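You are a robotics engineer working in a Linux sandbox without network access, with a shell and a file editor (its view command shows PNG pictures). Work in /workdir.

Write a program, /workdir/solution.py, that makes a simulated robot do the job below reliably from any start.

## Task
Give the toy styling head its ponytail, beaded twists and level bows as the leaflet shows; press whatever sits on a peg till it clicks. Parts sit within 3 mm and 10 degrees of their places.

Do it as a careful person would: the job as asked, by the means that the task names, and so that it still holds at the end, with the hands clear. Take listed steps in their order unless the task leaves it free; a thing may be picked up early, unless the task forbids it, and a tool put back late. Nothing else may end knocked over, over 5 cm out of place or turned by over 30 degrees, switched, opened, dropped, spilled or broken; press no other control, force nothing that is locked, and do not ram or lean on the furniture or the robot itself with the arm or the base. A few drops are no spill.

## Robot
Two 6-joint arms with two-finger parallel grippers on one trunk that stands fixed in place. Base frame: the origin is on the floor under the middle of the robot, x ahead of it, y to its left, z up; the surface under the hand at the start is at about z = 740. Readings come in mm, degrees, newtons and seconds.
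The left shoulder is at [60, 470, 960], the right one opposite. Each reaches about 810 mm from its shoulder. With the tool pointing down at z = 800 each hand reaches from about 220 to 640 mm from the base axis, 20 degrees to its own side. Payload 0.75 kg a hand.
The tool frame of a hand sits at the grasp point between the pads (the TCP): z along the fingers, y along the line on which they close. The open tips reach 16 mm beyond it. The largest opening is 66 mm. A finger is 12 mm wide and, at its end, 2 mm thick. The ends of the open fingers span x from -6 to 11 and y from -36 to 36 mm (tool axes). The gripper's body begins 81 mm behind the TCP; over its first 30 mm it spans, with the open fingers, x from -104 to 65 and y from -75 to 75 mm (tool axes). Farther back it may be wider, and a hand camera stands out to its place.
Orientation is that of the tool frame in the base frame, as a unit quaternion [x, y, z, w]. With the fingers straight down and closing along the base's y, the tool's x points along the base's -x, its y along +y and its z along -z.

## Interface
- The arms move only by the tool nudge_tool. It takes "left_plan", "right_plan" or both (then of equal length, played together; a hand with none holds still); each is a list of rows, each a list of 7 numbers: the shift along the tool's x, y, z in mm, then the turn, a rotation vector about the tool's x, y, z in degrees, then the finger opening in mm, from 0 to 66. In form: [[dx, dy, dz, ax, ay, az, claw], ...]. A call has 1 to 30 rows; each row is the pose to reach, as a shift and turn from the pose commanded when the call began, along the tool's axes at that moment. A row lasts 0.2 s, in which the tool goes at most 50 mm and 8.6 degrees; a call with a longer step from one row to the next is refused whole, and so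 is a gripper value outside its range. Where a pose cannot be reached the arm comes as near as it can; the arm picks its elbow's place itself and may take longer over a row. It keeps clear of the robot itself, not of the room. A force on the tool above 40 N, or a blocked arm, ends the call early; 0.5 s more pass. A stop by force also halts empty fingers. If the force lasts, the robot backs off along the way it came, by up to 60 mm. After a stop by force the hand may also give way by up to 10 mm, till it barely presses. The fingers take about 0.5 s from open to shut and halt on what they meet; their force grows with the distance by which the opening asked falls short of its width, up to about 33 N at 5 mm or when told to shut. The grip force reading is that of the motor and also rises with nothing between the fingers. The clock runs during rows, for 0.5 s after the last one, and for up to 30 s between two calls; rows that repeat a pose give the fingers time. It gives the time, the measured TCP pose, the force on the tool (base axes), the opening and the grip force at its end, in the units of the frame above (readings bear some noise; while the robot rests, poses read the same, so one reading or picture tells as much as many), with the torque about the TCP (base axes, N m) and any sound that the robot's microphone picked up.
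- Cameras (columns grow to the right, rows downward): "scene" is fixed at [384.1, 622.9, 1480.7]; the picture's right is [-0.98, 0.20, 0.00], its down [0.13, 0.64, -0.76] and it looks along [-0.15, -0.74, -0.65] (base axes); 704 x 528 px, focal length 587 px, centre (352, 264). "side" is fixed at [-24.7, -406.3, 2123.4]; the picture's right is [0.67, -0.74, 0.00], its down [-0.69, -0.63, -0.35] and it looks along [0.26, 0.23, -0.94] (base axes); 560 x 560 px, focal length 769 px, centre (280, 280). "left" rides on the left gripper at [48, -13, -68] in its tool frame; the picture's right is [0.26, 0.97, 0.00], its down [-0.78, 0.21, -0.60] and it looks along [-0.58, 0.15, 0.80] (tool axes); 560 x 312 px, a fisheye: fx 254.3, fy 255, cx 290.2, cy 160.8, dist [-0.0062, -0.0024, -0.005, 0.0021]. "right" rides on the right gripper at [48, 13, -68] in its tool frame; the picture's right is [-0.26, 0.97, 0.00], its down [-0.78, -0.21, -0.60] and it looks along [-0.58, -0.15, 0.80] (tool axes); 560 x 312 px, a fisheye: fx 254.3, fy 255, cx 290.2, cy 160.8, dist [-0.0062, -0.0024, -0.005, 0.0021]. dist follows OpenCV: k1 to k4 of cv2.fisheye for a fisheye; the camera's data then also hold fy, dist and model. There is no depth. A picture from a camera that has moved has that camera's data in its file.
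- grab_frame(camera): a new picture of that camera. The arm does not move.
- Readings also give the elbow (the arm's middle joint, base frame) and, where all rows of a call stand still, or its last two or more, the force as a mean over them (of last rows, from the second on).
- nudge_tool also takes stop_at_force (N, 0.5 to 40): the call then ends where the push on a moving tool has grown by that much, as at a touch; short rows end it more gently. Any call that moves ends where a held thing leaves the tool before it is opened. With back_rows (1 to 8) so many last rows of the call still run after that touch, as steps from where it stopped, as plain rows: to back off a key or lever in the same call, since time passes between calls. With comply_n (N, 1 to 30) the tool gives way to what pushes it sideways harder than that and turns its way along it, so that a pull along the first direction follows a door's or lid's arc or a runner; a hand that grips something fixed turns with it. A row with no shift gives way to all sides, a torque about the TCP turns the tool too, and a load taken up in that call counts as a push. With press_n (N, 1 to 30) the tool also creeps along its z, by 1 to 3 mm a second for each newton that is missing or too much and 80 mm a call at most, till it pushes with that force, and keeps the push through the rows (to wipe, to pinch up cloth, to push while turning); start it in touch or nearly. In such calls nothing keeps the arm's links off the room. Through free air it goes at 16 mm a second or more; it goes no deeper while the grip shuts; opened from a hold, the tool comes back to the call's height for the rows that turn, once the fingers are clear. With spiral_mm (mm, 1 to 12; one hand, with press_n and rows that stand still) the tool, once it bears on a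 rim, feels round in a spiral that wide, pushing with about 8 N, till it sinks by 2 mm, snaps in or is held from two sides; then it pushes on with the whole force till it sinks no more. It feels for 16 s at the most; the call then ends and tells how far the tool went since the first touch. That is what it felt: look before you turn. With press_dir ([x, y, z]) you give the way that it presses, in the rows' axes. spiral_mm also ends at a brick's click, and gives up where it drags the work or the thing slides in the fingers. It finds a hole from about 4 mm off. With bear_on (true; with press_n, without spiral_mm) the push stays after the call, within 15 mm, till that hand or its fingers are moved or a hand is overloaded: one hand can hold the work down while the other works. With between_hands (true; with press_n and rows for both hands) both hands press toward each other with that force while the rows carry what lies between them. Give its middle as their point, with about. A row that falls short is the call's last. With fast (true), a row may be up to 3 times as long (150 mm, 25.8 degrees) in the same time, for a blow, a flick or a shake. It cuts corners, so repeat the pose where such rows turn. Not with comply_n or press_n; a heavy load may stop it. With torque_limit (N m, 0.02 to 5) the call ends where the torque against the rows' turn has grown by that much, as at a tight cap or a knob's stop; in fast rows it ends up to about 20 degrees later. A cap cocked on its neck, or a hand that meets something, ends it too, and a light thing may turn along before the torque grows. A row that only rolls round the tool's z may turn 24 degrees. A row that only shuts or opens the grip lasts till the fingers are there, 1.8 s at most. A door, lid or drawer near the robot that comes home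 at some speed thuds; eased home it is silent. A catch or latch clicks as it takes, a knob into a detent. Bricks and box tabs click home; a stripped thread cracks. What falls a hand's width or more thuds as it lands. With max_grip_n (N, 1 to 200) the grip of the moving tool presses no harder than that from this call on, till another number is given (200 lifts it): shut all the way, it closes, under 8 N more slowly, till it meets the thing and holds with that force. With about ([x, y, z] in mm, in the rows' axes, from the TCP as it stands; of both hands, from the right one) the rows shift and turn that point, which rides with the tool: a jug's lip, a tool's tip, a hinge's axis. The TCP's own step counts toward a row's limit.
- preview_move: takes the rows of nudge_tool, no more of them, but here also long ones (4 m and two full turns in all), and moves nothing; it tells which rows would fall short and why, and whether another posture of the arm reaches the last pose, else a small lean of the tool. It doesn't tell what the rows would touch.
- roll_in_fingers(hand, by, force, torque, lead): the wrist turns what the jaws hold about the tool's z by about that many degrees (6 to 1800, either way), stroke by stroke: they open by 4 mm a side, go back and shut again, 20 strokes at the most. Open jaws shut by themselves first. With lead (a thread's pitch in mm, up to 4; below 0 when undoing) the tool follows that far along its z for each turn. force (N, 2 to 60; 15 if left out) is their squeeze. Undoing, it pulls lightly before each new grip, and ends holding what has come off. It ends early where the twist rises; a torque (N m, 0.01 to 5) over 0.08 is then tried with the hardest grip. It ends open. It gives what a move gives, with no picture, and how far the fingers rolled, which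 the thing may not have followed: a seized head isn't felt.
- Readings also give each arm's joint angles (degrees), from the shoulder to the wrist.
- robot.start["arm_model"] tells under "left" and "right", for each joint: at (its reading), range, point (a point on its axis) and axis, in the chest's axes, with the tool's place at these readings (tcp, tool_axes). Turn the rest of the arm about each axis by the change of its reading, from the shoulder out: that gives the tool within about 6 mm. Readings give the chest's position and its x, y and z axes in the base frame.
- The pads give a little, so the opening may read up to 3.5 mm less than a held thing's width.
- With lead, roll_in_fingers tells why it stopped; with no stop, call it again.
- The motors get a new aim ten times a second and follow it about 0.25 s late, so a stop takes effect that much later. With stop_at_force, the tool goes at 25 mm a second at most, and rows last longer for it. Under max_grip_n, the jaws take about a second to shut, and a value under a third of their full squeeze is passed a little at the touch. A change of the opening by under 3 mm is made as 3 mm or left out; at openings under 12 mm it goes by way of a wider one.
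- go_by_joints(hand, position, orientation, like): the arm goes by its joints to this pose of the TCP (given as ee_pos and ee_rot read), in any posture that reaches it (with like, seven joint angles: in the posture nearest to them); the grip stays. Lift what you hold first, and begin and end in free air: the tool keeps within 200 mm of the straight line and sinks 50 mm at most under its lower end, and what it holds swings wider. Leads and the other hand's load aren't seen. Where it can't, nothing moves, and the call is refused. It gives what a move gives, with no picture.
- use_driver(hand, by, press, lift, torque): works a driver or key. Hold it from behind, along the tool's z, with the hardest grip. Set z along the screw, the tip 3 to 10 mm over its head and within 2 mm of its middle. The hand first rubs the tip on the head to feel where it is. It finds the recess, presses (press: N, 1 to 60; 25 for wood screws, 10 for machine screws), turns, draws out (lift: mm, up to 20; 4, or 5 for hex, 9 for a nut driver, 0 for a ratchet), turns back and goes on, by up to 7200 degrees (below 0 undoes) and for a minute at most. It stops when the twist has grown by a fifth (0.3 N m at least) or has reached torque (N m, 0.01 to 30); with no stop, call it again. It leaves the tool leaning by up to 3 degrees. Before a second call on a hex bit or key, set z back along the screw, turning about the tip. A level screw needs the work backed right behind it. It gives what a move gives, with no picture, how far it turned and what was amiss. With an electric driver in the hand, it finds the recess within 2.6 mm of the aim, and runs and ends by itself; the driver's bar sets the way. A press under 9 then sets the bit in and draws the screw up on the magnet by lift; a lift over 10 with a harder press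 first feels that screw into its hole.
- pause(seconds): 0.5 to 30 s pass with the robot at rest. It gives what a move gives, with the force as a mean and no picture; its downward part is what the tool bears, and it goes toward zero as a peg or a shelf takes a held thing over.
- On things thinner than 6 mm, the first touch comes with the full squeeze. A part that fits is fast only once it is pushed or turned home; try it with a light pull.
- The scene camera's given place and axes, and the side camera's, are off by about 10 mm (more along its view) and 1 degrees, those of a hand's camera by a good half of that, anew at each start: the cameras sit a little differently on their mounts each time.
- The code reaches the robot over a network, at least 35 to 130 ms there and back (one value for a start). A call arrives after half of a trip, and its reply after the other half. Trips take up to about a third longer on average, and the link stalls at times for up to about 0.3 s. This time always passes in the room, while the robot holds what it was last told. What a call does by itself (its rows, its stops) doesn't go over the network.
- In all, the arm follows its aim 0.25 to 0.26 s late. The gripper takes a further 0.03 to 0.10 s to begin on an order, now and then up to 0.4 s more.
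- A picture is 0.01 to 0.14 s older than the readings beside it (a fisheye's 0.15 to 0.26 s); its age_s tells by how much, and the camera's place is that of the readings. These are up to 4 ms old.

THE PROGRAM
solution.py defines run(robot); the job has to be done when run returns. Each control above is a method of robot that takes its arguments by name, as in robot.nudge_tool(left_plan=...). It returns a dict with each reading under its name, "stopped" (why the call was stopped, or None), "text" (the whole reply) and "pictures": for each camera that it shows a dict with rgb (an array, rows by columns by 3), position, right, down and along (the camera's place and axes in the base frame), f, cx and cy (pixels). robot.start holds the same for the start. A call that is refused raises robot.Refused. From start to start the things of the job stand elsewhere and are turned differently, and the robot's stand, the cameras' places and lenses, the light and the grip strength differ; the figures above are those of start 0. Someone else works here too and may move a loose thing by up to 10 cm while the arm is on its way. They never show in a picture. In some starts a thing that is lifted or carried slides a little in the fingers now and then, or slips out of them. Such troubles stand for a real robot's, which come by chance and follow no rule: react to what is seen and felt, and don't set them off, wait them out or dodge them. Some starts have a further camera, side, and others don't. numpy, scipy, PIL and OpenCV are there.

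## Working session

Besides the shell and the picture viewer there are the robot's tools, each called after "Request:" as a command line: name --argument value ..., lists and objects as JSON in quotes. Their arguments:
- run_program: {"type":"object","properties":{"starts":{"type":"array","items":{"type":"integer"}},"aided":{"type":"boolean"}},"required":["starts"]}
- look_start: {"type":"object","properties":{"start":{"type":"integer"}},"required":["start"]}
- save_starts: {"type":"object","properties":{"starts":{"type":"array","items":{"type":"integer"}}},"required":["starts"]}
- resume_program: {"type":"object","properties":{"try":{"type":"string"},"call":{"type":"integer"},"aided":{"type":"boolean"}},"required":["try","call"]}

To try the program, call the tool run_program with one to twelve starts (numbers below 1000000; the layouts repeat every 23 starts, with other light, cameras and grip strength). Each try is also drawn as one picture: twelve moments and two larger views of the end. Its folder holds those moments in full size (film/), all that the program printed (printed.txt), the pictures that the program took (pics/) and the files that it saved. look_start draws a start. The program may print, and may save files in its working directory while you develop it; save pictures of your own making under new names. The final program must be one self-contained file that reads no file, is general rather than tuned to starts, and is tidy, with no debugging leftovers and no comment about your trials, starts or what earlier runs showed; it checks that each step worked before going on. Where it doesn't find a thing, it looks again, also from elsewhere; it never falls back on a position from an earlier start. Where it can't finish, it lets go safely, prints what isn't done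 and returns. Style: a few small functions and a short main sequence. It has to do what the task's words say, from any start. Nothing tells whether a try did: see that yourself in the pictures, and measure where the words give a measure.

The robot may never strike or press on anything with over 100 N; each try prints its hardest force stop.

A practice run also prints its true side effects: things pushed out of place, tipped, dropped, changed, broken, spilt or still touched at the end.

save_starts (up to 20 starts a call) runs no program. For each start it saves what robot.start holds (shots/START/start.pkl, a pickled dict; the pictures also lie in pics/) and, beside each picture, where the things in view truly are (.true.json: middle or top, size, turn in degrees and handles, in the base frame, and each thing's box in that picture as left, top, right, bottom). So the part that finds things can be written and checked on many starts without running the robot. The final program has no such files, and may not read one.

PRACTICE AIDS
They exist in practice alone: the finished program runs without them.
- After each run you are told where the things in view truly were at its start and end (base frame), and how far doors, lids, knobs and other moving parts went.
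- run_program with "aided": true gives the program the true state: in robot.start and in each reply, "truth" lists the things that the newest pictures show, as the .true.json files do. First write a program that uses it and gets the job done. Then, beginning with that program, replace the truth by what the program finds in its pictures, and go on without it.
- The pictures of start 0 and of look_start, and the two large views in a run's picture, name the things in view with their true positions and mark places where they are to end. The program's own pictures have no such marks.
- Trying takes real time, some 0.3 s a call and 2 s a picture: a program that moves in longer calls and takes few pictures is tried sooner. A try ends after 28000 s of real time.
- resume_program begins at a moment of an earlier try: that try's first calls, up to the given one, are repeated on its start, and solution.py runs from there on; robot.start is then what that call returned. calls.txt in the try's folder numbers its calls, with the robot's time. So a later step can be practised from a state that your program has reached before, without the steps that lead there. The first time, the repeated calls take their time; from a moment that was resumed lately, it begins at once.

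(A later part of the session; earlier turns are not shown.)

```bash
cd /workdir && cat src/f_arm.py src/g_task.py
```

```text
# ---------------------------------------------------------------- moving an arm

PARKED = np.array([10.0, -25, 105, 0, 95, 0])
WOBBLE = np.array([0.6, 0.6, 0.6, 0.12, 0.12, 0.12])    # what the joint offsets leave unexplained
SAG = np.array([0, 0.14, 0.15, 0.5, 0.35, 0])           # degrees for each N m of weight
GIVE = np.array([0.22, 0.22, 0.21, 0.72, 0.7, 0.7])     # degrees for each N m of push
PLAY = np.array([0.22, 0.1, 0.5, 0.2, 0.35, 0.2])       # how far a joint trails its aim
LOADED_PLAY = np.array([0, 0.08, 0, 0, 0, 0])           # and how much more for each N m


def joint_angles(reply, name):
    """An arm's joint readings, refined by the reading of its tool's pose."""
    q = np.delete(reply[name + '_joint angles'], 2)
    pose = shift(*reply[name + '_ee_pos'])
    pose[:3, :3] = Rotation.from_quat(reply[name + '_ee_rot']).as_matrix()
    weights = np.array([8, 8, 8, 15, 15, 15])
    rows = np.r_[jacobian(SIDES[name], q) * weights[:, None], 25 * np.eye(6)]
    miss = np.r_[to_vector(inv(forward(SIDES[name], q)) @ pose) * weights, np.zeros(6)]
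    return q + np.linalg.lstsq(rows, miss, rcond=None)[0]


class Hand:
    """One arm with its gripper and camera. Its soft joints are aimed ahead of where they are to go."""

    def __init__(self, robot, world, name):
        self.robot, self.world, self.name, self.side = robot, world, name, SIDES[name]
        self.joints = world.add(Joints(self.side), [1, 1, 1, 2.5, 2.5, 2.5])
        self.tool = world.add(Body('tool', self.joints), WOBBLE)
        self.camera = world.add(Body('camera', self.tool, camera_mount(self.side)), [5, 5, 6, 0.6, 0.6, 0.6])
        self.camera.fingers = [world.add(Body('finger', self.tool), np.full(6, 0.1)) for _ in range(2)]
        self.opening, self.way, self.learnt = 66, np.zeros(6), np.zeros((2, 6))
        self.clicked = False
        self.read(robot.start)
        self.aim, self.aim_sure = self.q, False

    @property
    def q(self):
        return self.joints.reading

    @property
    def load(self):
        return next(iter(self.world.held(self.tool)), None)

    def read(self, reply):
        q = joint_angles(reply, self.name)
        share = np.exp(-(abs(q - self.q) @ [6, 6, 6, 2, 2, 1] + 1) / 200)
        self.world.fade(self.tool, share)
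        self.world.loosen(self.tool, WOBBLE * np.sqrt(1 - share ** 2))
        self.tool.pose = to_pose(to_vector(self.tool.pose) * share)
        self.joints.reading, self.gap = q, reply[self.name + '_finger_gap']
        for finger, side in zip(self.camera.fingers, (1, -1)):
            finger.pieces = finger_pieces(self.gap, side)
        self.clicked |= any(sound in reply.get('text', '') for sound in ('snap', 'click'))
        self.force = np.array(reply[self.name + '_contact_force'])

    def nudge(self, rows, **options):
        """Sends rows; tells whether they all ran. A call that stops leaves the aim where the arm stands."""
        plan = [[*map(float, row), float(self.opening)] for row in rows]
        reply = self.robot.nudge_tool(**{self.name + '_plan': plan}, **options)
        self.read(reply)
        ran = not (reply['stopped'] or options)
        if not ran:
            self.aim, self.aim_sure, self.way = self.q, False, np.zeros(6)
        if self.load and self.gap < 3:
            self.world.lose(self.load)
            raise Setback('the part slipped out of the fingers')
        return ran

    def send(self, aims, pace=40):
        """Runs through these joint aims at so many mm a row; tells whether it got to the end."""
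        rows = []
        for a, b in zip([self.aim] + aims, aims):
            probe = forward(self.side, np.linspace(a, b, 9))
            steps = np.array([to_vector(step) for step in inv(probe[:-1]) @ probe[1:]])
            length = max(norm(steps[:, :3], axis=1).max() / pace, norm(steps[:, 3:], axis=1).max() / 8)
            rows += list(np.linspace(a, b, 2 + int(8 * length))[1:])
        rows.append(aims[-1])
        for first in range(0, len(rows), 24):
            batch, start = rows[first:first + 24], inv(forward(self.side, self.aim))
            self.aim = batch[-1]
            if not self.nudge([to_vector(start @ forward(self.side, row)) for row in batch]):
                return False
        return True

    def posture(self, tool):
        """The joint readings at which the tool truly has this pose."""
        return inverse(self.side, tool @ inv(self.tool.pose)) - self.joints.offsets

    def lead(self, q, way):
        """How far ahead of q the joints must be aimed to get there when they move this way."""
        load = gravity(self.side, q)
        return way * (PLAY + LOADED_PLAY * abs(load)) - SAG * load + np.where(way > 0, *self.learnt) * abs(way)

    def move(self, postures, pace=40, learn=True):
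        """Goes through these postures, and in free air learns how far the joints trail."""
        aims, here = [], self.q
        for q in postures:
            self.way = np.where(abs(q - here) > 0.02, np.sign(q - here), self.way)
            aims.append(q + self.lead(q, self.way))
            here = q
        arrived = self.send(aims, pace)
        if learn and arrived and self.aim_sure:
            self.learnt += 0.4 * np.clip(here - self.q, -0.4, 0.4) * [self.way > 0, self.way < 0]
        return arrived

    def glide(self, goal, pace=15, learn=True):
        """Takes the tool to a pose along a straight line."""
        start = self.tool.place()
        change = to_vector(inv(start) @ goal)
        shares = np.linspace(0, 1, 2 + int(norm(change[:3]) / pace))[1:]
        return self.move([self.posture(start @ to_pose(change * share)) for share in shares], pace, learn)

    def settle(self, goal, tolerance):
        for _ in range(3):
            self.glide(goal)
            if norm((inv(goal) @ self.tool.place())[:3, 3] / tolerance) < 1:
                break

    def back_off(self):
        self.glide(self.tool.place() @ shift(z=-HOVER), learn=False)

    def jump(self, q):
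        """Goes to a posture by the joints, which also makes the aim known exactly."""
        aim = forward(self.side, q)
        self.read(self.robot.go_by_joints(hand=self.name, position=aim[:3, 3].tolist(), like=np.insert(q, 2, 0).tolist(),
                                          orientation=Rotation.from_matrix(aim[:3, :3]).as_quat().tolist()))
        self.aim, self.aim_sure = q, True

    def boxes(self):
        boxes = gripper_boxes(self.opening or self.gap)
        if self.load:
            points = apply(self.load.pose, np.concatenate([points for _, points in self.load.pieces]))
            boxes.append((points.min(0), points.max(0), 0))
        return boxes

    def travel(self, goal):
        """Goes to a posture round everything that is in the way."""
        for _ in range(2):
            if not self.aim_sure:
                self.jump(self.aim)
            offsets = self.joints.offsets
            room, stops = route(self.side, self.q + offsets, goal + offsets, self.boxes(), obstacles(self.world, [self.load]))
            if room < 0: print('   route', room.round(1))  # DEV
            if self.move(list(stops[1:] - offsets)):
                return
        raise Setback('the arm was stopped on its way')

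    def grip(self, opening):
        self.opening = opening
        self.nudge(np.zeros((4, 6)))

    def press(self, force):
        """Pushes the held part along its axis for a moment."""
        rows = adjoint(inv(self.load.pose)) @ jacobian(self.side, self.q)
        slack = self.q + self.lead(self.q, np.zeros(6))
        torque = -force * rows[2] / 1000 / RAD
        pressing = slack + GIVE * torque + 0.7 * (self.lead(self.q, np.clip(2 * torque, -1, 1)) + self.q - slack)
        self.send([pressing] * 3, 4)

    def relax(self):
        self.way = np.zeros(6)
        self.send([self.q + self.lead(self.q, self.way)], 8)

    def feel_round(self):
        """Rubs the held part on the tip of the pin till its hole finds it."""
        self.nudge(np.zeros((5, 6)), press_n=9, spiral_mm=4, press_dir=(-self.load.pose[:3, 2]).tolist())

    def look(self, movable=None, discover=False):
        picture = Picture(self.robot.grab_frame(camera=self.name)['pictures'][self.name])
        self.world.observe(self.camera, picture, movable)
        if discover and self.world.discover(self.camera, picture):
            self.world.observe(self.camera, picture)

    def viewpoint(self, eye, target, roll=None):
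        """The best posture from which the camera, near eye, looks at target; None if there is none."""
        cameras = frame(eye, np.subtract(target, eye), [1, 0.1, 0]) @ turn('z', np.arange(0, 360, 15))
        tools = cameras @ turn('x', -8) @ inv(self.camera.pose)
        q = self.posture(tools)
        costs = strain(q) + (abs(q[:, 5] - (self.q[5] if roll is None else roll)) / 60) ** 2
        costs[np.minimum(*clearance(self.side, inverse(self.side, tools), self.boxes(), obstacles(self.world))) < 20] = np.inf
        return q[costs.argmin()] if np.isfinite(costs.min()) else None
# ---------------------------------------------------------------- finding things

# Where a hand's camera stands (x, y toward its own side, height), where it looks, and the roll of the wrist.
OVERVIEWS = [((330, 90, 400), (380, 20), 40), ((400, 140, 390), (500, 60), -60), ((420, 330, 340), (470, 260), -30),
             ((300, 300, 330), (320, 240), 60), ((300, 120, 370), (290, 40), 130)]
MOVED = [25, 25, 0, 0, 0, 15]       # the doubt about a part that may have been moved on the mat
SLID = [3, 0.3, 3, 1, 8, 1]         # and about one that may have slid in the fingers


def use(hands, name):
    """Gets the other hand out of the way of this one."""
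    for hand in hands.values():
        if hand.name != name and abs(hand.q - PARKED).max() > 5:
            hand.travel(PARKED)
    return hands[name]


def views(world):
    """Viewpoints as (hand, eye, target, roll): first of the whole mat, then from all round the head."""
    for (name, side), (eye, target, roll) in product(SIDES.items(), OVERVIEWS):
        mirror = np.array([1, -side, 1])
        yield name, eye * mirror + TABLE * UP, np.r_[target, TABLE] * mirror, roll
    for (name, side), angle in product(SIDES.items(), (-70, -110, -150)) if world.head.known else []:
        around = world.head.pose @ turn('z', side * angle)
        yield name, (around @ [190, 0, 250, 1])[:3], (around @ turn('z', -side * angle / 6) @ [100, 0, 0, 1])[:3], None


def search(world, hands, wanted):
    """Looks from one viewpoint after another till these things are all found."""
    for name, *view in views(world):
        if all(thing.known for thing in wanted):
            return
        q = hands[name].viewpoint(*view)
        if q is not None:
            use(hands, name).travel(q)
            hands[name].look(discover=True)


# ---------------------------------------------------------------- handling a part

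def pick(hand, part, take):
    """Takes a part from the mat and lifts it."""
    planned = part.pose
    hand.opening = take.hold.opening
    hand.travel(hand.posture(planned @ take.tool @ shift(z=-HOVER)))
    for back in (HOVER / 2, 0):
        hand.look(movable=(part, MOVED), discover=True)
        print('   approach', part.fit and round(part.fit, 2), round(part.in_view, 2), to_vector(inv(planned) @ part.pose).round(1))  # DEV
        if not part.known or (part.fit is not None and part.fit < SEEN):
            hand.world.lose(part)
        if not part.known or norm((part.pose @ take.tool - planned @ take.tool)[:3, 3]) > 15:
            raise Setback('the part is no longer where it was')
        hand.settle(part.pose @ take.tool @ shift(z=-back), 1.2 + back / 5)
    hand.look()
    print('   at', to_vector(inv(part.pose @ take.tool) @ hand.tool.place()).round(1), rel(hand.world, hand.tool, part))  # DEV
    hand.grip(0)
    print('   gap', hand.gap, take.hold.width)  # DEV
    if hand.gap < 3 or (take.hold.firm and not -4.5 < hand.gap - take.hold.width < 2):
        hand.grip(take.hold.opening)
        hand.back_off()
        raise Setback('the fingers did not close on the part as meant')
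    hand.world.put(part, hand.tool, squared(inv(hand.tool.place()) @ part.pose, part.shape, take), [1, 0.4, 1, 1, 2, 1])
    before = part.pose  # DEV
    hand.back_off()
    hand.look(movable=(part, SLID))
    print('   held', part.fit and round(part.fit, 2), to_vector(part.pose @ inv(before)).round(1), rel(hand.world, hand.tool, part))  # DEV


def squared(pose, shape, take):
    """The pose in the tool's frame that a part takes on when the fingers close on it."""
    hold = pose @ take.spin @ take.hold.place
    between = frame(hold[:3, 3] * [1, 0, 1], hold[:3, 2] * [1, 0, 1], hold[:3, 0])
    return shift(y=-hold[1, 3]) @ pose if shape.ball else between @ inv(hold) @ pose


def best_spin(hand, hold, strokes, leave_out):
    """Which of these strokes, one for each spin of the held part, suits the arm best."""
    costs = stroke_costs(hand.side, strokes, gripper_boxes(hold.opening), obstacles(hand.world, [hand.load] + leave_out))
    print('   spin cost', costs.min().round(1))  # DEV
    if not np.isfinite(costs.min()):
        raise Setback('the part cannot be brought there as it is held')
    return costs.argmin()


def let_go(hand, hold, carrier, pose, doubt):
    part = hand.load
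    hand.world.put(part, carrier, pose, doubt)
    hand.grip(hold.opening)
    hand.back_off()
    hand.look(movable=None if carrier else (part, MOVED), discover=True)
    print('   left', part.fit and round(part.fit, 2), round(part.in_view, 2), to_vector(inv(pose) @ part.pose).round(1))  # DEV


def put_down(hand, hold, spot):
    """Sets the held part down on the mat."""
    part = hand.load
    spots = spot @ spins(part.shape, 6)
    spot = spots[best_spin(hand, hold, backed_off(spots @ inv(part.pose)), [])]
    hand.travel(hand.posture(spot @ inv(part.pose) @ shift(z=-HOVER)))
    hand.look(movable=(part, SLID))
    hand.glide(spot @ inv(part.pose) @ shift(z=-6))
    hand.glide(shift(z=-0.5) @ spot @ inv(part.pose), learn=False)
    let_go(hand, hold, None, spot, [3, 3, 0.2, 0.2, 0.2, 0.1 if part.shape.round and not part.shape.lies else 10])


class Fitting:
    """Brings the part in a hand onto its pin."""

    def __init__(self, hand, hold, carrier, step):
        self.hand, self.hold, self.part, self.carrier, self.step = hand, hold, hand.load, carrier, step
        seats = step.seat @ spins(self.part.shape)
        strokes = seat_strokes(carrier.place() @ seats, step.travel, self.part.pose)
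        self.seat = seats[best_spin(hand, hold, strokes, stack(hand.world, carrier))]

    def tool_at(self, height):
        return self.carrier.place() @ self.seat @ shift(z=height) @ inv(self.part.pose)

    def height(self):
        return (inv(self.carrier.place() @ self.seat) @ self.part.place())[2, 3]

    def show(self, text):  # DEV
        T = self.carrier.place() @ self.seat  # DEV
        print('  ', text, to_vector(inv(T) @ self.part.place()).round(1), rel(self.hand.world, self.carrier, self.part, self.seat)[:3], 'F', (self.hand.force @ T[:3, :3]).round(), 'fit', self.part.fit and round(self.part.fit, 2), self.carrier.fit and round(self.carrier.fit, 2))  # DEV

    def line_up(self, from_the_sides):
        """Looks at the pin and the part, and holds the part just over the pin's tip."""
        hand, tip = self.hand, self.step.travel
        for side in (40, -40) if from_the_sides else []:
            view = self.tool_at(tip) @ shift(0, side, -60)
            if stroke_costs(hand.side, view[None, None], hand.boxes(), obstacles(hand.world, [self.part]))[0] < 8:
                hand.travel(hand.posture(view))
                hand.look(movable=(self.part, SLID))
        hand.travel(hand.posture(self.tool_at(tip + STANDOFF)))
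        for height in (tip + 10, tip + 3):
            hand.look(movable=(self.part, SLID))
            hand.settle(self.tool_at(height), [1.2, 1.2, 1.5] if height < tip + 5 else 5)
        self.show('lined')  # DEV

    def lower(self):
        """Lowers the part along the pin, feeling for the way where it catches. Tells whether it got down."""
        hand = self.hand
        while self.height() > 3.5:
            start = self.height()
            goal = max(start - 11, 0)
            hand.glide(self.tool_at(goal), 4, learn=False)
            self.show('lower')  # DEV
            for remedy in (lambda: hand.press(7), hand.feel_round, hand.feel_round):
                if self.height() > goal + 3.5:
                    remedy()
                    self.show('remedy')  # DEV
            if self.height() > goal + 3.5:
                return False
        return True

    def press_home(self):
        for force in (10, 17, 24, 30) if self.step.clicks else [3]:
            if not self.hand.clicked and self.height() > -5:
                self.hand.press(force)
                self.show(f'press {force}')  # DEV
        self.hand.relax()
        return self.hand.clicked or not self.step.clicks

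    def run(self):
        for attempt in range(4):
            self.line_up(self.part.shape.lies or attempt > 0)
            self.hand.clicked = False
            if self.lower() and self.press_home():
                doubt = [0.2, 0.2, 0.3, 1, 1, 0.5] if self.step.clicks else [0.8, 0.8, 0.5, 2, 2, 0.1]
                return let_go(self.hand, self.hold, self.carrier, self.seat, doubt)
            self.hand.glide(self.tool_at(self.step.travel + STANDOFF), 5, learn=False)
        raise Setback('the part does not go onto its pin')


# ---------------------------------------------------------------- the job

def choose(world, hands, carrier, step):
    """Which part to take for a step, how, and where to put it down on the way."""
    loose = [part for part in world.parts if part.name == step.part and part.parent is None]
    for _ in range(2):
        if not any(part.known for part in loose):
            search(world, hands, loose[:1])
    plans = [(part, *plan_carry(world, part, carrier, step)) for part in loose if part.known]
    if not plans:
        raise Stuck('it is nowhere to be seen')
    part, take, spot = min(plans, key=lambda plan: plan[1].cost)
    if not np.isfinite(take.cost):
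        raise Stuck('it is out of reach')
    return part, take, spot


def set_aside(hand, hold):
    """Puts down what a hand still holds."""
    for spot in free_spots(hand.world, hand.load) if hand.load else []:
        with suppress(Setback):
            return hand.load and put_down(hand, hold, spot)


def do_step(world, hands, step):
    carrier = next(thing for thing in world.things if thing.name == step.onto)
    for _ in range(8):
        part, take, spot = choose(world, hands, carrier, step)
        print(step.part, take.hand, round(take.cost, 1), 'tilt', round(np.degrees(np.arccos(-take.tool[2, 2])) * np.sign((inv(take.spin) @ take.tool)[2, 0])), 'relay' if spot is not None else '', 'call', hands['left'].robot.n)  # DEV
        hand = use(hands, take.hand)
        try:
            pick(hand, part, take)
            if spot is None:
                return Fitting(hand, take.hold, carrier, step).run()
            put_down(hand, take.hold, spot)
        except Setback as setback:
            print(f'{step.part}: {setback}')
            set_aside(hand, take.hold)
    raise Stuck('it kept going wrong')


def run(robot):
    world = World()
    hands = {name: Hand(robot, world, name) for name in SIDES}
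    steps = list(STEPS)
    try:
        for hand in hands.values():
            hand.jump(PARKED)
        search(world, hands, world.things)
        if not world.head.known:
            raise Stuck('the head is nowhere to be seen')
        while steps:
            do_step(world, hands, steps[0])
            del steps[0]
    except (Stuck, Setback, robot.Refused) as trouble:
        print(f'Not done: {", ".join(step.part for step in steps)}. The {steps[0].part}: {trouble}.')
    with suppress(Setback, robot.Refused):
        use(hands, None)
    return world  # DEV
```

```bash
cd /workdir && cat src/c_vision.py src/d_world.py
```

```text
# ---------------------------------------------------------------- pictures

HUES = {'blue': (211, 20, 0.36), 'green': (176, 18, 0.38), 'pink': (322, 28, 0.24),     # hue, its spread,
        'purple': (259, 20, 0.36), 'yellow': (59, 17, 0.38), 'lilac': (253, 28, 0.13)}  # least saturation
CONTRAST = np.array([[0.25, 0.25, 0.25], [0.7, -0.7, 0], [-0.4, -0.4, 0.8]], np.float32)


def ramp(value, zero, one):
    return np.clip((value - zero) / (one - zero), 0, 1)


def colour_maps(rgb):
    """For each colour, how surely each pixel has it."""
    smooth = cv2.GaussianBlur(rgb.astype(np.float32), (0, 0), 0.7)
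    hue, saturation, value = cv2.split(cv2.cvtColor(smooth, cv2.COLOR_RGB2HSV))
    red, green, blue = cv2.split(smooth)
    maps = {name: ramp(abs((hue - middle + 180) % 360 - 180), spread + 4, spread - 4)
            * ramp(saturation, least - 0.05, least + 0.05) * ramp(value * saturation, 14, 26)
            for name, (middle, spread, least) in HUES.items()}
    greenness = (green - (red + blue) / 2) / (green + 10)
    bright = float(np.percentile(value, 80))
    maps['mat'] = ramp(greenness, 0.07, 0.11) * ramp(value, 45, 70) * (1 - maps['green'])
    maps['dark'] = ramp(value, 0.62 * bright, 0.5 * bright) * (1 - maps['mat']) * ramp(value * saturation, 45, 30)
    maps['white'] = ramp(greenness, 0.11, 0.07) * ramp(value, 0.45 * bright, 0.6 * bright) * ramp(saturation, 0.27, 0.2)
    return maps


def sample(image, pixels):
    return cv2.remap(image, pixels.astype(np.float32), None, cv2.INTER_LINEAR, borderMode=cv2.BORDER_REPLICATE)


class Picture:
    """A picture of a hand's fisheye camera."""

    def __init__(self, shot):
        self.maps = colour_maps(shot['rgb'])
        self.contrast = shot['rgb'].astype(np.float32) @ CONTRAST.T
        self.size = np.array(shot['rgb'].shape[1::-1])
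        self.focal, self.centre = np.array([shot['f'], shot['fy']]), np.array([shot['cx'], shot['cy']])
        self.lens = np.r_[shot['dist'][::-1], 1]

    def project(self, points):
        aside = norm(points[..., :2], axis=-1, keepdims=True) + 1e-9
        angle = np.arctan2(aside, points[..., 2:])
        return self.centre + self.focal * points[..., :2] / aside * angle * np.polyval(self.lens, angle ** 2)

    def slope(self, points):
        """How the pixels of these points move with them: n x 2 x 3."""
        return np.stack([self.project(points + d) - self.project(points - d) for d in np.eye(3) / 20], -1) * 10

    def ray(self, pixel):
        aside = (pixel - self.centre) / self.focal
        angle = norm(aside) / np.polyval(self.lens, norm(aside) ** 2)
        return np.r_[np.sin(angle) * unit(aside), np.cos(angle)]

    def shows(self, pixels, border=5):
        inside = ((pixels > border) & (pixels < self.size - 1 - border)).all(-1)
        return inside & (norm(pixels - self.centre, axis=-1) < 267 - border)


class Outline(NamedTuple):
    """Points on the outline of one piece."""
    colour: str
    points: np.ndarray      # in the camera's frame
    pixels: np.ndarray
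    normals: np.ndarray     # outward, in the picture
    probe: float            # how many pixels to either side the colour is looked for

    def only(self, keep):
        return self._replace(points=self.points[keep], pixels=self.pixels[keep], normals=self.normals[keep])


def outline_of(picture, colour, points):
    """The whole outline of a convex piece, given in the camera's frame; None if it is out of sight."""
    middle = points.mean(0)
    facing = points @ frame(middle, middle, [1, 0.01, 0.02])[:3, :3]
    if middle[2] < 10 or facing[:, 2].min() < 2:
        return None
    flat = (facing[:, :2] / facing[:, 2:] * picture.focal).astype(np.float32)
    hull = cv2.convexHull(flat, returnPoints=False)[:, 0]
    hull = np.r_[hull, hull[0]]
    along = np.r_[0, np.cumsum(norm(np.diff(flat[hull], axis=0), axis=1))]
    stops = np.linspace(0, along[-1], int(np.clip(along[-1] / 3, 12, 120)), endpoint=False)
    rim = np.stack([np.interp(stops, along, c) for c in points[hull].T], 1)
    pixels = picture.project(rim)
    normals = unit(np.roll(pixels, -1, 0) - np.roll(pixels, 1, 0))[:, ::-1] * [1, -1]
    thickness = 4 * cv2.contourArea(flat[hull]) / along[-1]
    return Outline(colour, rim, pixels, normals, np.clip(thickness / 8, 1.5, 5))


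def fill(image, outline, value):
    cv2.fillPoly(image, [np.round(outline.pixels * 16).astype(np.int32)], value, shift=4)


def visible_parts(picture, outlines, hidden):
    """Cuts each outline down to where no nearer piece hides it and another colour lies beside it."""
    order = np.argsort([-norm(o.points, axis=1).mean() for o in outlines])
    ranks = np.zeros(picture.size[::-1], np.int32)
    for rank, k in enumerate(order, 1):
        fill(ranks, outlines[k], rank)
    ranks[hidden > 0] = len(order) + 1
    colours = np.array([''] + [outlines[k].colour or '' for k in order] + [''])
    cut = list(outlines)
    for rank, k in enumerate(order, 1):
        o = outlines[k]
        across = o.pixels + o.normals * np.array([-2.5, -1.5, 1.5, 3.5])[:, None, None]
        found = ranks[tuple(np.clip(np.round(across).astype(int), 0, picture.size - 1).T[::-1])]
        alike = colours[found] == o.colour
        keep = (alike & (found <= rank))[:, :2].all(1) & (~alike & (found < rank))[:, 2:].all(1)
        cut[k] = o.only(keep & picture.shows(o.pixels))
    return cut


def best_shift(picture, outlines, spread):
    """The shift, within this covariance, at which the outlines fit the colours best, and that fit (0 to 1)."""
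    steps = 1.5 * np.arange(-32, 33)
    shifts = np.stack(np.meshgrid(steps, steps), -1).reshape(-1, 2)
    surprise = np.einsum('ni,ij,nj->n', shifts, inv(spread + np.eye(2)), shifts) / 12
    shifts, surprise = shifts[surprise < 1], surprise[surprise < 1]
    fit = 0
    for o in outlines:
        at, colour = o.pixels + shifts[:, None], picture.maps[o.colour]
        fit += np.maximum(sample(colour, at - o.probe * o.normals) - sample(colour, at + o.probe * o.normals), 0).sum(1)
    fit /= sum(len(o.pixels) for o in outlines)
    best = np.argmax(fit - 0.15 * surprise)
    return shifts[best], fit[best]


def find_edges(picture, outline, offset, reach):
    """How far along its normal the true edge lies from each outline point, and where one was found at all."""
    steps = np.arange(-reach - 4, reach + 4.01, 0.5)
    lines = outline.pixels[:, None] + offset + outline.normals[:, None] * steps[:, None]
    beside = [lines + k * outline.normals[:, None, ::-1] * [1, -1] for k in (-1, 0, 1)]
    colour, contrast = (sum(sample(image, at) for at in beside) / 3
                        for image in (picture.maps[outline.colour], picture.contrast))
    total, k, rows = np.cumsum(colour, 1), np.arange(8, len(steps) - 8), np.arange(len(lines))
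    drop = (total[:, k - 2] - total[:, k - 7] - total[:, k + 6] + total[:, k + 1]) / 5
    best = np.argmax(drop - 0.25 * abs(steps[k]) / max(reach, 3), 1)
    edge = steps[k[best]]
    for _ in range(2):
        middle = np.clip(np.round((edge - steps[0]) * 2).astype(int), 6, len(steps) - 7)
        window = contrast[rows[:, None], middle[:, None] + np.arange(-6, 7)]
        outer = window[:, -3:].mean(1, keepdims=True)
        change = window[:, :3].mean(1, keepdims=True) - outer
        strength = (change ** 2).sum(2) + 1e-6
        inside = np.clip(((window[:, 2:-2] - outer) * change).sum(2) / strength, -0.1, 1.1)
        edge = steps[middle] + (inside.sum(1) - 4.5) / 2
    found = (drop[rows, best] > 0.55) & (strength[:, 0] > 18 ** 2) & (abs(edge) <= reach + 0.5)
    return edge + outline.normals @ offset, found


def blobs(picture, colour, hidden):
    """The middle and the area of each patch of this colour."""
    mask = cv2.morphologyEx(((picture.maps[colour] > 0.5) & (hidden == 0)).astype(np.uint8), cv2.MORPH_OPEN, np.ones((2, 2)))
    contours, _ = cv2.findContours(mask, cv2.RETR_LIST, cv2.CHAIN_APPROX_SIMPLE)
    moments = [cv2.moments(c) for c in contours if cv2.contourArea(c, True) < -25]
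    return [(np.array([m['m10'], m['m01']]) / m['m00'] - 0.5, m['m00']) for m in moments]
# ---------------------------------------------------------------- what is where

SEEN = 0.45     # the least fit of an outline that counts as a sighting


class Body:
    """A frame whose pose in its parent's frame (None: the room) is uncertain."""

    def __init__(self, name, parent=None, pose=np.eye(4)):
        self.name, self.parent, self.pose = name, parent, pose
        self.shape = SHAPES.get(name)
        self.pieces = self.shape.pieces if self.shape else []
        self.slot = None        # its six rows of the covariance
        self.known = False      # whether it is thought to be at its pose
        self.fit = None         # how well the last picture bore that out; None if it was not in view
        self.in_view = 0.0      # how much of its outline that picture could show

    def local(self):
        return self.pose, np.eye(6)

    def correct(self, change):
        self.pose = self.pose @ to_pose(change)

    def place(self):
        return self.local()[0] if self.parent is None else self.parent.place() @ self.local()[0]

    def sensitivity(self, size):
        """How the errors of all bodies move this one, in its own axes."""
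        pose, own = self.local()
        rows = np.zeros((6, size)) if self.parent is None else adjoint(inv(pose)) @ self.parent.sensitivity(size)
        rows[:, self.slot] += own
        return rows


class Joints(Body):
    """An arm, whose joints stand at their readings plus unknown offsets."""

    def __init__(self, side):
        super().__init__('joints')
        self.side, self.reading, self.offsets = side, np.zeros(6), np.zeros(6)

    def local(self):
        q = self.reading + self.offsets
        return forward(self.side, q), jacobian(self.side, q)

    def correct(self, change):
        self.offsets = self.offsets + change


class World:
    """An iterated Kalman filter over all bodies."""

    def __init__(self):
        self.bodies, self.covariance = [], np.zeros((0, 0))
        self.things = [self.add(Body(name)) for name in ['head'] + [step.part for step in STEPS]]
        self.head, *self.parts = self.things

    def add(self, body, doubt=np.ones(6)):
        body.slot = slice(len(self.covariance), len(self.covariance) + 6)
        self.bodies.append(body)
        self.covariance = np.pad(self.covariance, (0, 6))
        self.loosen(body, doubt)
        return body

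    def loosen(self, body, doubt, axes=np.eye(4)):
        """Adds doubt about three shifts and three turns; axes is the body's pose in the frame they refer to."""
        scale = np.kron(np.eye(2), axes[:3, :3].T) * doubt
        self.covariance[body.slot, body.slot] += scale @ scale.T

    def fade(self, body, share):
        self.covariance[body.slot] *= share
        self.covariance[:, body.slot] *= share

    def put(self, body, parent, pose, doubt):
        """Starts a body afresh; the doubt is along the parent's axes."""
        body.parent, body.pose, body.known = parent, pose, True
        self.fade(body, 0)
        self.loosen(body, doubt, pose)

    def lose(self, part):
        part.parent, part.known = None, False

    def missing(self):
        return [body for body in self.things if not body.known]

    def held(self, holder):
        return [part for part in self.parts if part.known and part.parent is holder]

    def view(self, camera, picture, bodies):
        """The visible outlines of these (body, pose) pairs and of the hand's fingers, and what the fingers hide."""
        hidden, rear = np.zeros((2, *picture.size[::-1]), np.uint8)
        eye = inv(camera.place())
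        tips = outlines_at(picture, eye, [(finger, finger.place()) for finger in camera.fingers])
        for _, o in tips:
            fill(hidden, o, 1)
            if not o.colour:
                fill(rear, o, 1)
        hidden, outlines = cv2.dilate(hidden, np.ones((3, 3))), {}
        for pairs, mask in (([(finger, o) for finger, o in tips if o.colour], cv2.dilate(rear, np.ones((7, 7)))),
                            (outlines_at(picture, eye, bodies), hidden)):
            for (body, _), o in zip(pairs, visible_parts(picture, [o for _, o in pairs], mask)):
                if o.colour and len(o.pixels) >= 3:
                    outlines.setdefault(body, []).append(o)
        return outlines, hidden

    def observe(self, camera, picture, movable=None):
        """Corrects all poses by one picture. movable is a body that may have shifted, and its doubt if so."""
        size = len(self.covariance)
        spread, moved = self.covariance, np.zeros(size)
        for reach in (5, 3, 2):
            outlines, _ = self.view(camera, picture, [(b, b.place()) for b in self.things if b.known])
            eye, eye_rows, evidence = inv(camera.place()), camera.sensitivity(size), []
            for body in self.bodies:
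                body.fit = None
                if count(outlines.get(body, [])) < 8 or (body in camera.fingers and self.held(camera.parent)):
                    continue
                seen_at = eye @ body.place()
                whole = outline_of(picture, None, apply(seen_at, np.concatenate([points for _, points in body.pieces])))
                body.in_view = count(outlines[body]) / len(whole.pixels) if whole else 0
                rows = body.sensitivity(size) - adjoint(inv(seen_at)) @ eye_rows
                middle = np.concatenate([o.points for o in outlines[body]]).mean(0, keepdims=True)
                drift = np.concatenate([edge_slopes(picture, seen_at, middle, n[None]) for n in np.eye(2)]) @ rows
                offset, body.fit = best_shift(picture, outlines[body], drift @ spread @ drift.T)
                if movable and body is movable[0] and reach == 5:
                    offset = self.follow(*movable, picture, outlines[body], drift, offset)
                if body.fit > (0.8 if body in camera.fingers else SEEN):
                    evidence += [(rows, *e) for o in outlines[body] for e in edge_evidence(picture, seen_at, o, offset, reach)]
            change, spread = solve(evidence, inv(self.covariance), moved, reach)
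            moved += change
            for body in self.bodies:
                body.correct(change[body.slot])
        self.covariance = (spread + spread.T) / 2

    def follow(self, body, doubt, picture, outlines, drift, offset):
        """Looks farther afield for a body, and lets it go there if it fits clearly better."""
        before = self.covariance.copy()
        self.loosen(body, doubt, body.pose)
        farther, fit = best_shift(picture, outlines, drift @ self.covariance @ drift.T)
        if fit > body.fit + 0.08:
            body.fit = fit
            return farther
        self.covariance = before
        return offset

    def discover(self, camera, picture):
        """Looks anew for what is missing, and for loose parts that fit badly. Tells whether it found any."""
        doubtful = [p for p in self.parts if p.parent is None and p.fit is not None and p.fit < 0.7 and p.in_view > 0.75]
        for part in doubtful:
            part.known = part.fit > SEEN
        wanted = sorted(self.missing() + [p for p in doubtful if p.known], key=lambda b: -len(b.pieces))
        return any([self.find(camera, picture, body) for body in wanted])

    def find(self, camera, picture, body):
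        _, hidden = self.view(camera, picture, [])
        guesses = [guess_pose(picture, camera.place(), hidden, body, pixel, area)
                   for pixel, area in blobs(picture, body.pieces[0][0], hidden)]
        for fit, pose in sorted(filter(None, guesses), key=lambda guess: -guess[0]):
            rivals = [p for p in self.parts if p.known and p.parent is None and p is not body and overlap(p, body, pose)]
            if any(len(rival.pieces) >= len(body.pieces) for rival in rivals) or (body.known and fit < body.fit + 0.1):
                continue
            if self.on_mat(camera, picture, body, pose):
                for rival in rivals:
                    rival.known = False
                self.put(body, None, pose, [12, 12, 0.2, 0.2, 0.2, 8 if body.shape.lies or not body.shape.round else 0.1])
                return True
        return False

    def on_mat(self, camera, picture, body, pose):
        """Whether a body at this pose would stand clear of the head, with the mat round it."""
        fixed = [(b, b.place()) for b in self.things if b.known and (b.parent or b not in self.parts)]
        alone, among = (self.view(camera, picture, others + [(body, pose)])[0].get(body, []) for others in ([], fixed))
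        if count(among) <= 0.7 * count(alone):
            return False
        around = np.concatenate([o.pixels + (o.probe + 2) * o.normals for o in among])
        return sample(picture.maps['mat'], around[None]).mean() > (0.3 if body is self.head else 0.6)


def outlines_at(picture, eye, bodies):
    pairs = [(body, outline_of(picture, c, apply(eye @ pose, p))) for body, pose in bodies for c, p in body.pieces]
    return [(body, o) for body, o in pairs if o]


def count(outlines):
    return sum(len(o.pixels) for o in outlines)


def guess_pose(picture, eye, hidden, body, pixel, area):
    """How well the body, at rest on the table, can explain a patch of its colour, and at what pose; or None."""
    key = apply(body.shape.rest, body.pieces[0][1])
    centre = (key.min(0) + key.max(0)) / 2

    def resting(pixel, yaw):
        ray = eye[:3, :3] @ picture.ray(pixel)
        spot = eye[:3, 3] + ray * (TABLE + centre[2] - eye[2, 3]) / min(ray[2], -0.1)
        return shift(*spot) @ turn('z', yaw) @ shift(*-centre) @ body.shape.rest

    pose = resting(pixel, 0)
    whole = outline_of(picture, None, apply(inv(eye) @ pose, body.pieces[0][1]))
    if not (whole and 150 < pose[0, 3] < 720 and abs(pose[1, 3]) < 560):
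        return None
    expected = cv2.contourArea(whole.pixels.astype(np.float32))
    if not 0.45 < area / expected < (4.5 if body.name == 'bow' else 1.7):
        return None
    best = 0, 0, 0, 0
    for yaw in range(0, 360, 10) if body.shape.lies else range(0, 180, 15) if body.name == 'bow' else [0]:
        outlines = [outline_of(picture, c, apply(inv(eye) @ resting(pixel, yaw), p)) for c, p in body.pieces if c]
        if all(outlines):
            clear = share_in_view(picture, outlines, hidden)
            outlines = [o for o in visible_parts(picture, outlines, hidden) if len(o.pixels)]
            if outlines:
                offset, fit = best_shift(picture, outlines, np.eye(2) * expected / 150)
                best = max(best, (fit * clear, clear, yaw, offset), key=lambda guess: guess[0])
    fit, clear, yaw, offset = best
    return (fit, resting(pixel + offset, yaw)) if fit > 0.55 and clear > 0.75 + 0.15 * body.shape.lies else None


def share_in_view(picture, outlines, hidden):
    pixels = np.concatenate([o.pixels for o in outlines])
    return (picture.shows(pixels) & (sample(hidden, pixels[None])[0] == 0)).mean()


def spheres_of(body, pose):
    spheres = np.array(body.shape.spheres, float)
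    return np.c_[apply(pose, spheres[:, :3]), spheres[:, 3]]


def overlap(body, other, other_pose):
    a, b = spheres_of(body, body.place())[:, None], spheres_of(other, other_pose)
    return (norm(a[..., :3] - b[:, :3], axis=-1) < 0.8 * (a[..., 3] + b[:, 3])).any()


def edge_slopes(picture, seen_at, points, normals):
    """How far these points move along these normals of the picture when their body shifts or turns."""
    push = np.einsum('ni,nij->nj', normals, picture.slope(points)) @ seen_at[:3, :3]
    return np.c_[push, RAD * np.cross(apply(inv(seen_at), points), push)]


def edge_evidence(picture, seen_at, outline, offset, reach):
    """The edges found along an outline, with the errors they share: a swelling and a shift of the whole piece."""
    misses, found = find_edges(picture, outline, offset, reach)
    if found.sum() < 3:
        return []
    o = outline.only(found)
    shared = 0.15 + 0.1 * picture.focal[0] / norm(o.points, axis=1).mean() + 0.002 * len(outline.pixels)
    return [(edge_slopes(picture, seen_at, o.points, o.normals), misses[found],
             np.c_[np.full(len(o.pixels), 1.5), o.normals] * shared)]


def solve(evidence, prior, moved, reach):
    """The change of all poses that best fits the edges, paying little heed to stray ones, and its covariance."""
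    change = None
    for tolerance in (None, reach / 2, reach / 3, reach / 3):
        information, pull = prior.copy(), -prior @ moved
        for rows, slopes, misses, shared in evidence:
            weights = np.full(len(misses), min(4.0, 120 / len(misses)))
            if tolerance:
                weights /= 1 + ((misses - slopes @ (rows @ change)) / tolerance) ** 2
            terms = np.c_[slopes, misses, shared]
            sums = terms.T @ (terms * weights[:, None])
            sums = sums[:7, :7] - sums[:7, 7:] @ inv(np.eye(3) + sums[7:, 7:]) @ sums[7:, :7]
            information += rows.T @ sums[:6, :6] @ rows
            pull += rows.T @ sums[:6, 6]
        change = np.linalg.solve(information, pull)
    return change, inv(information)
```

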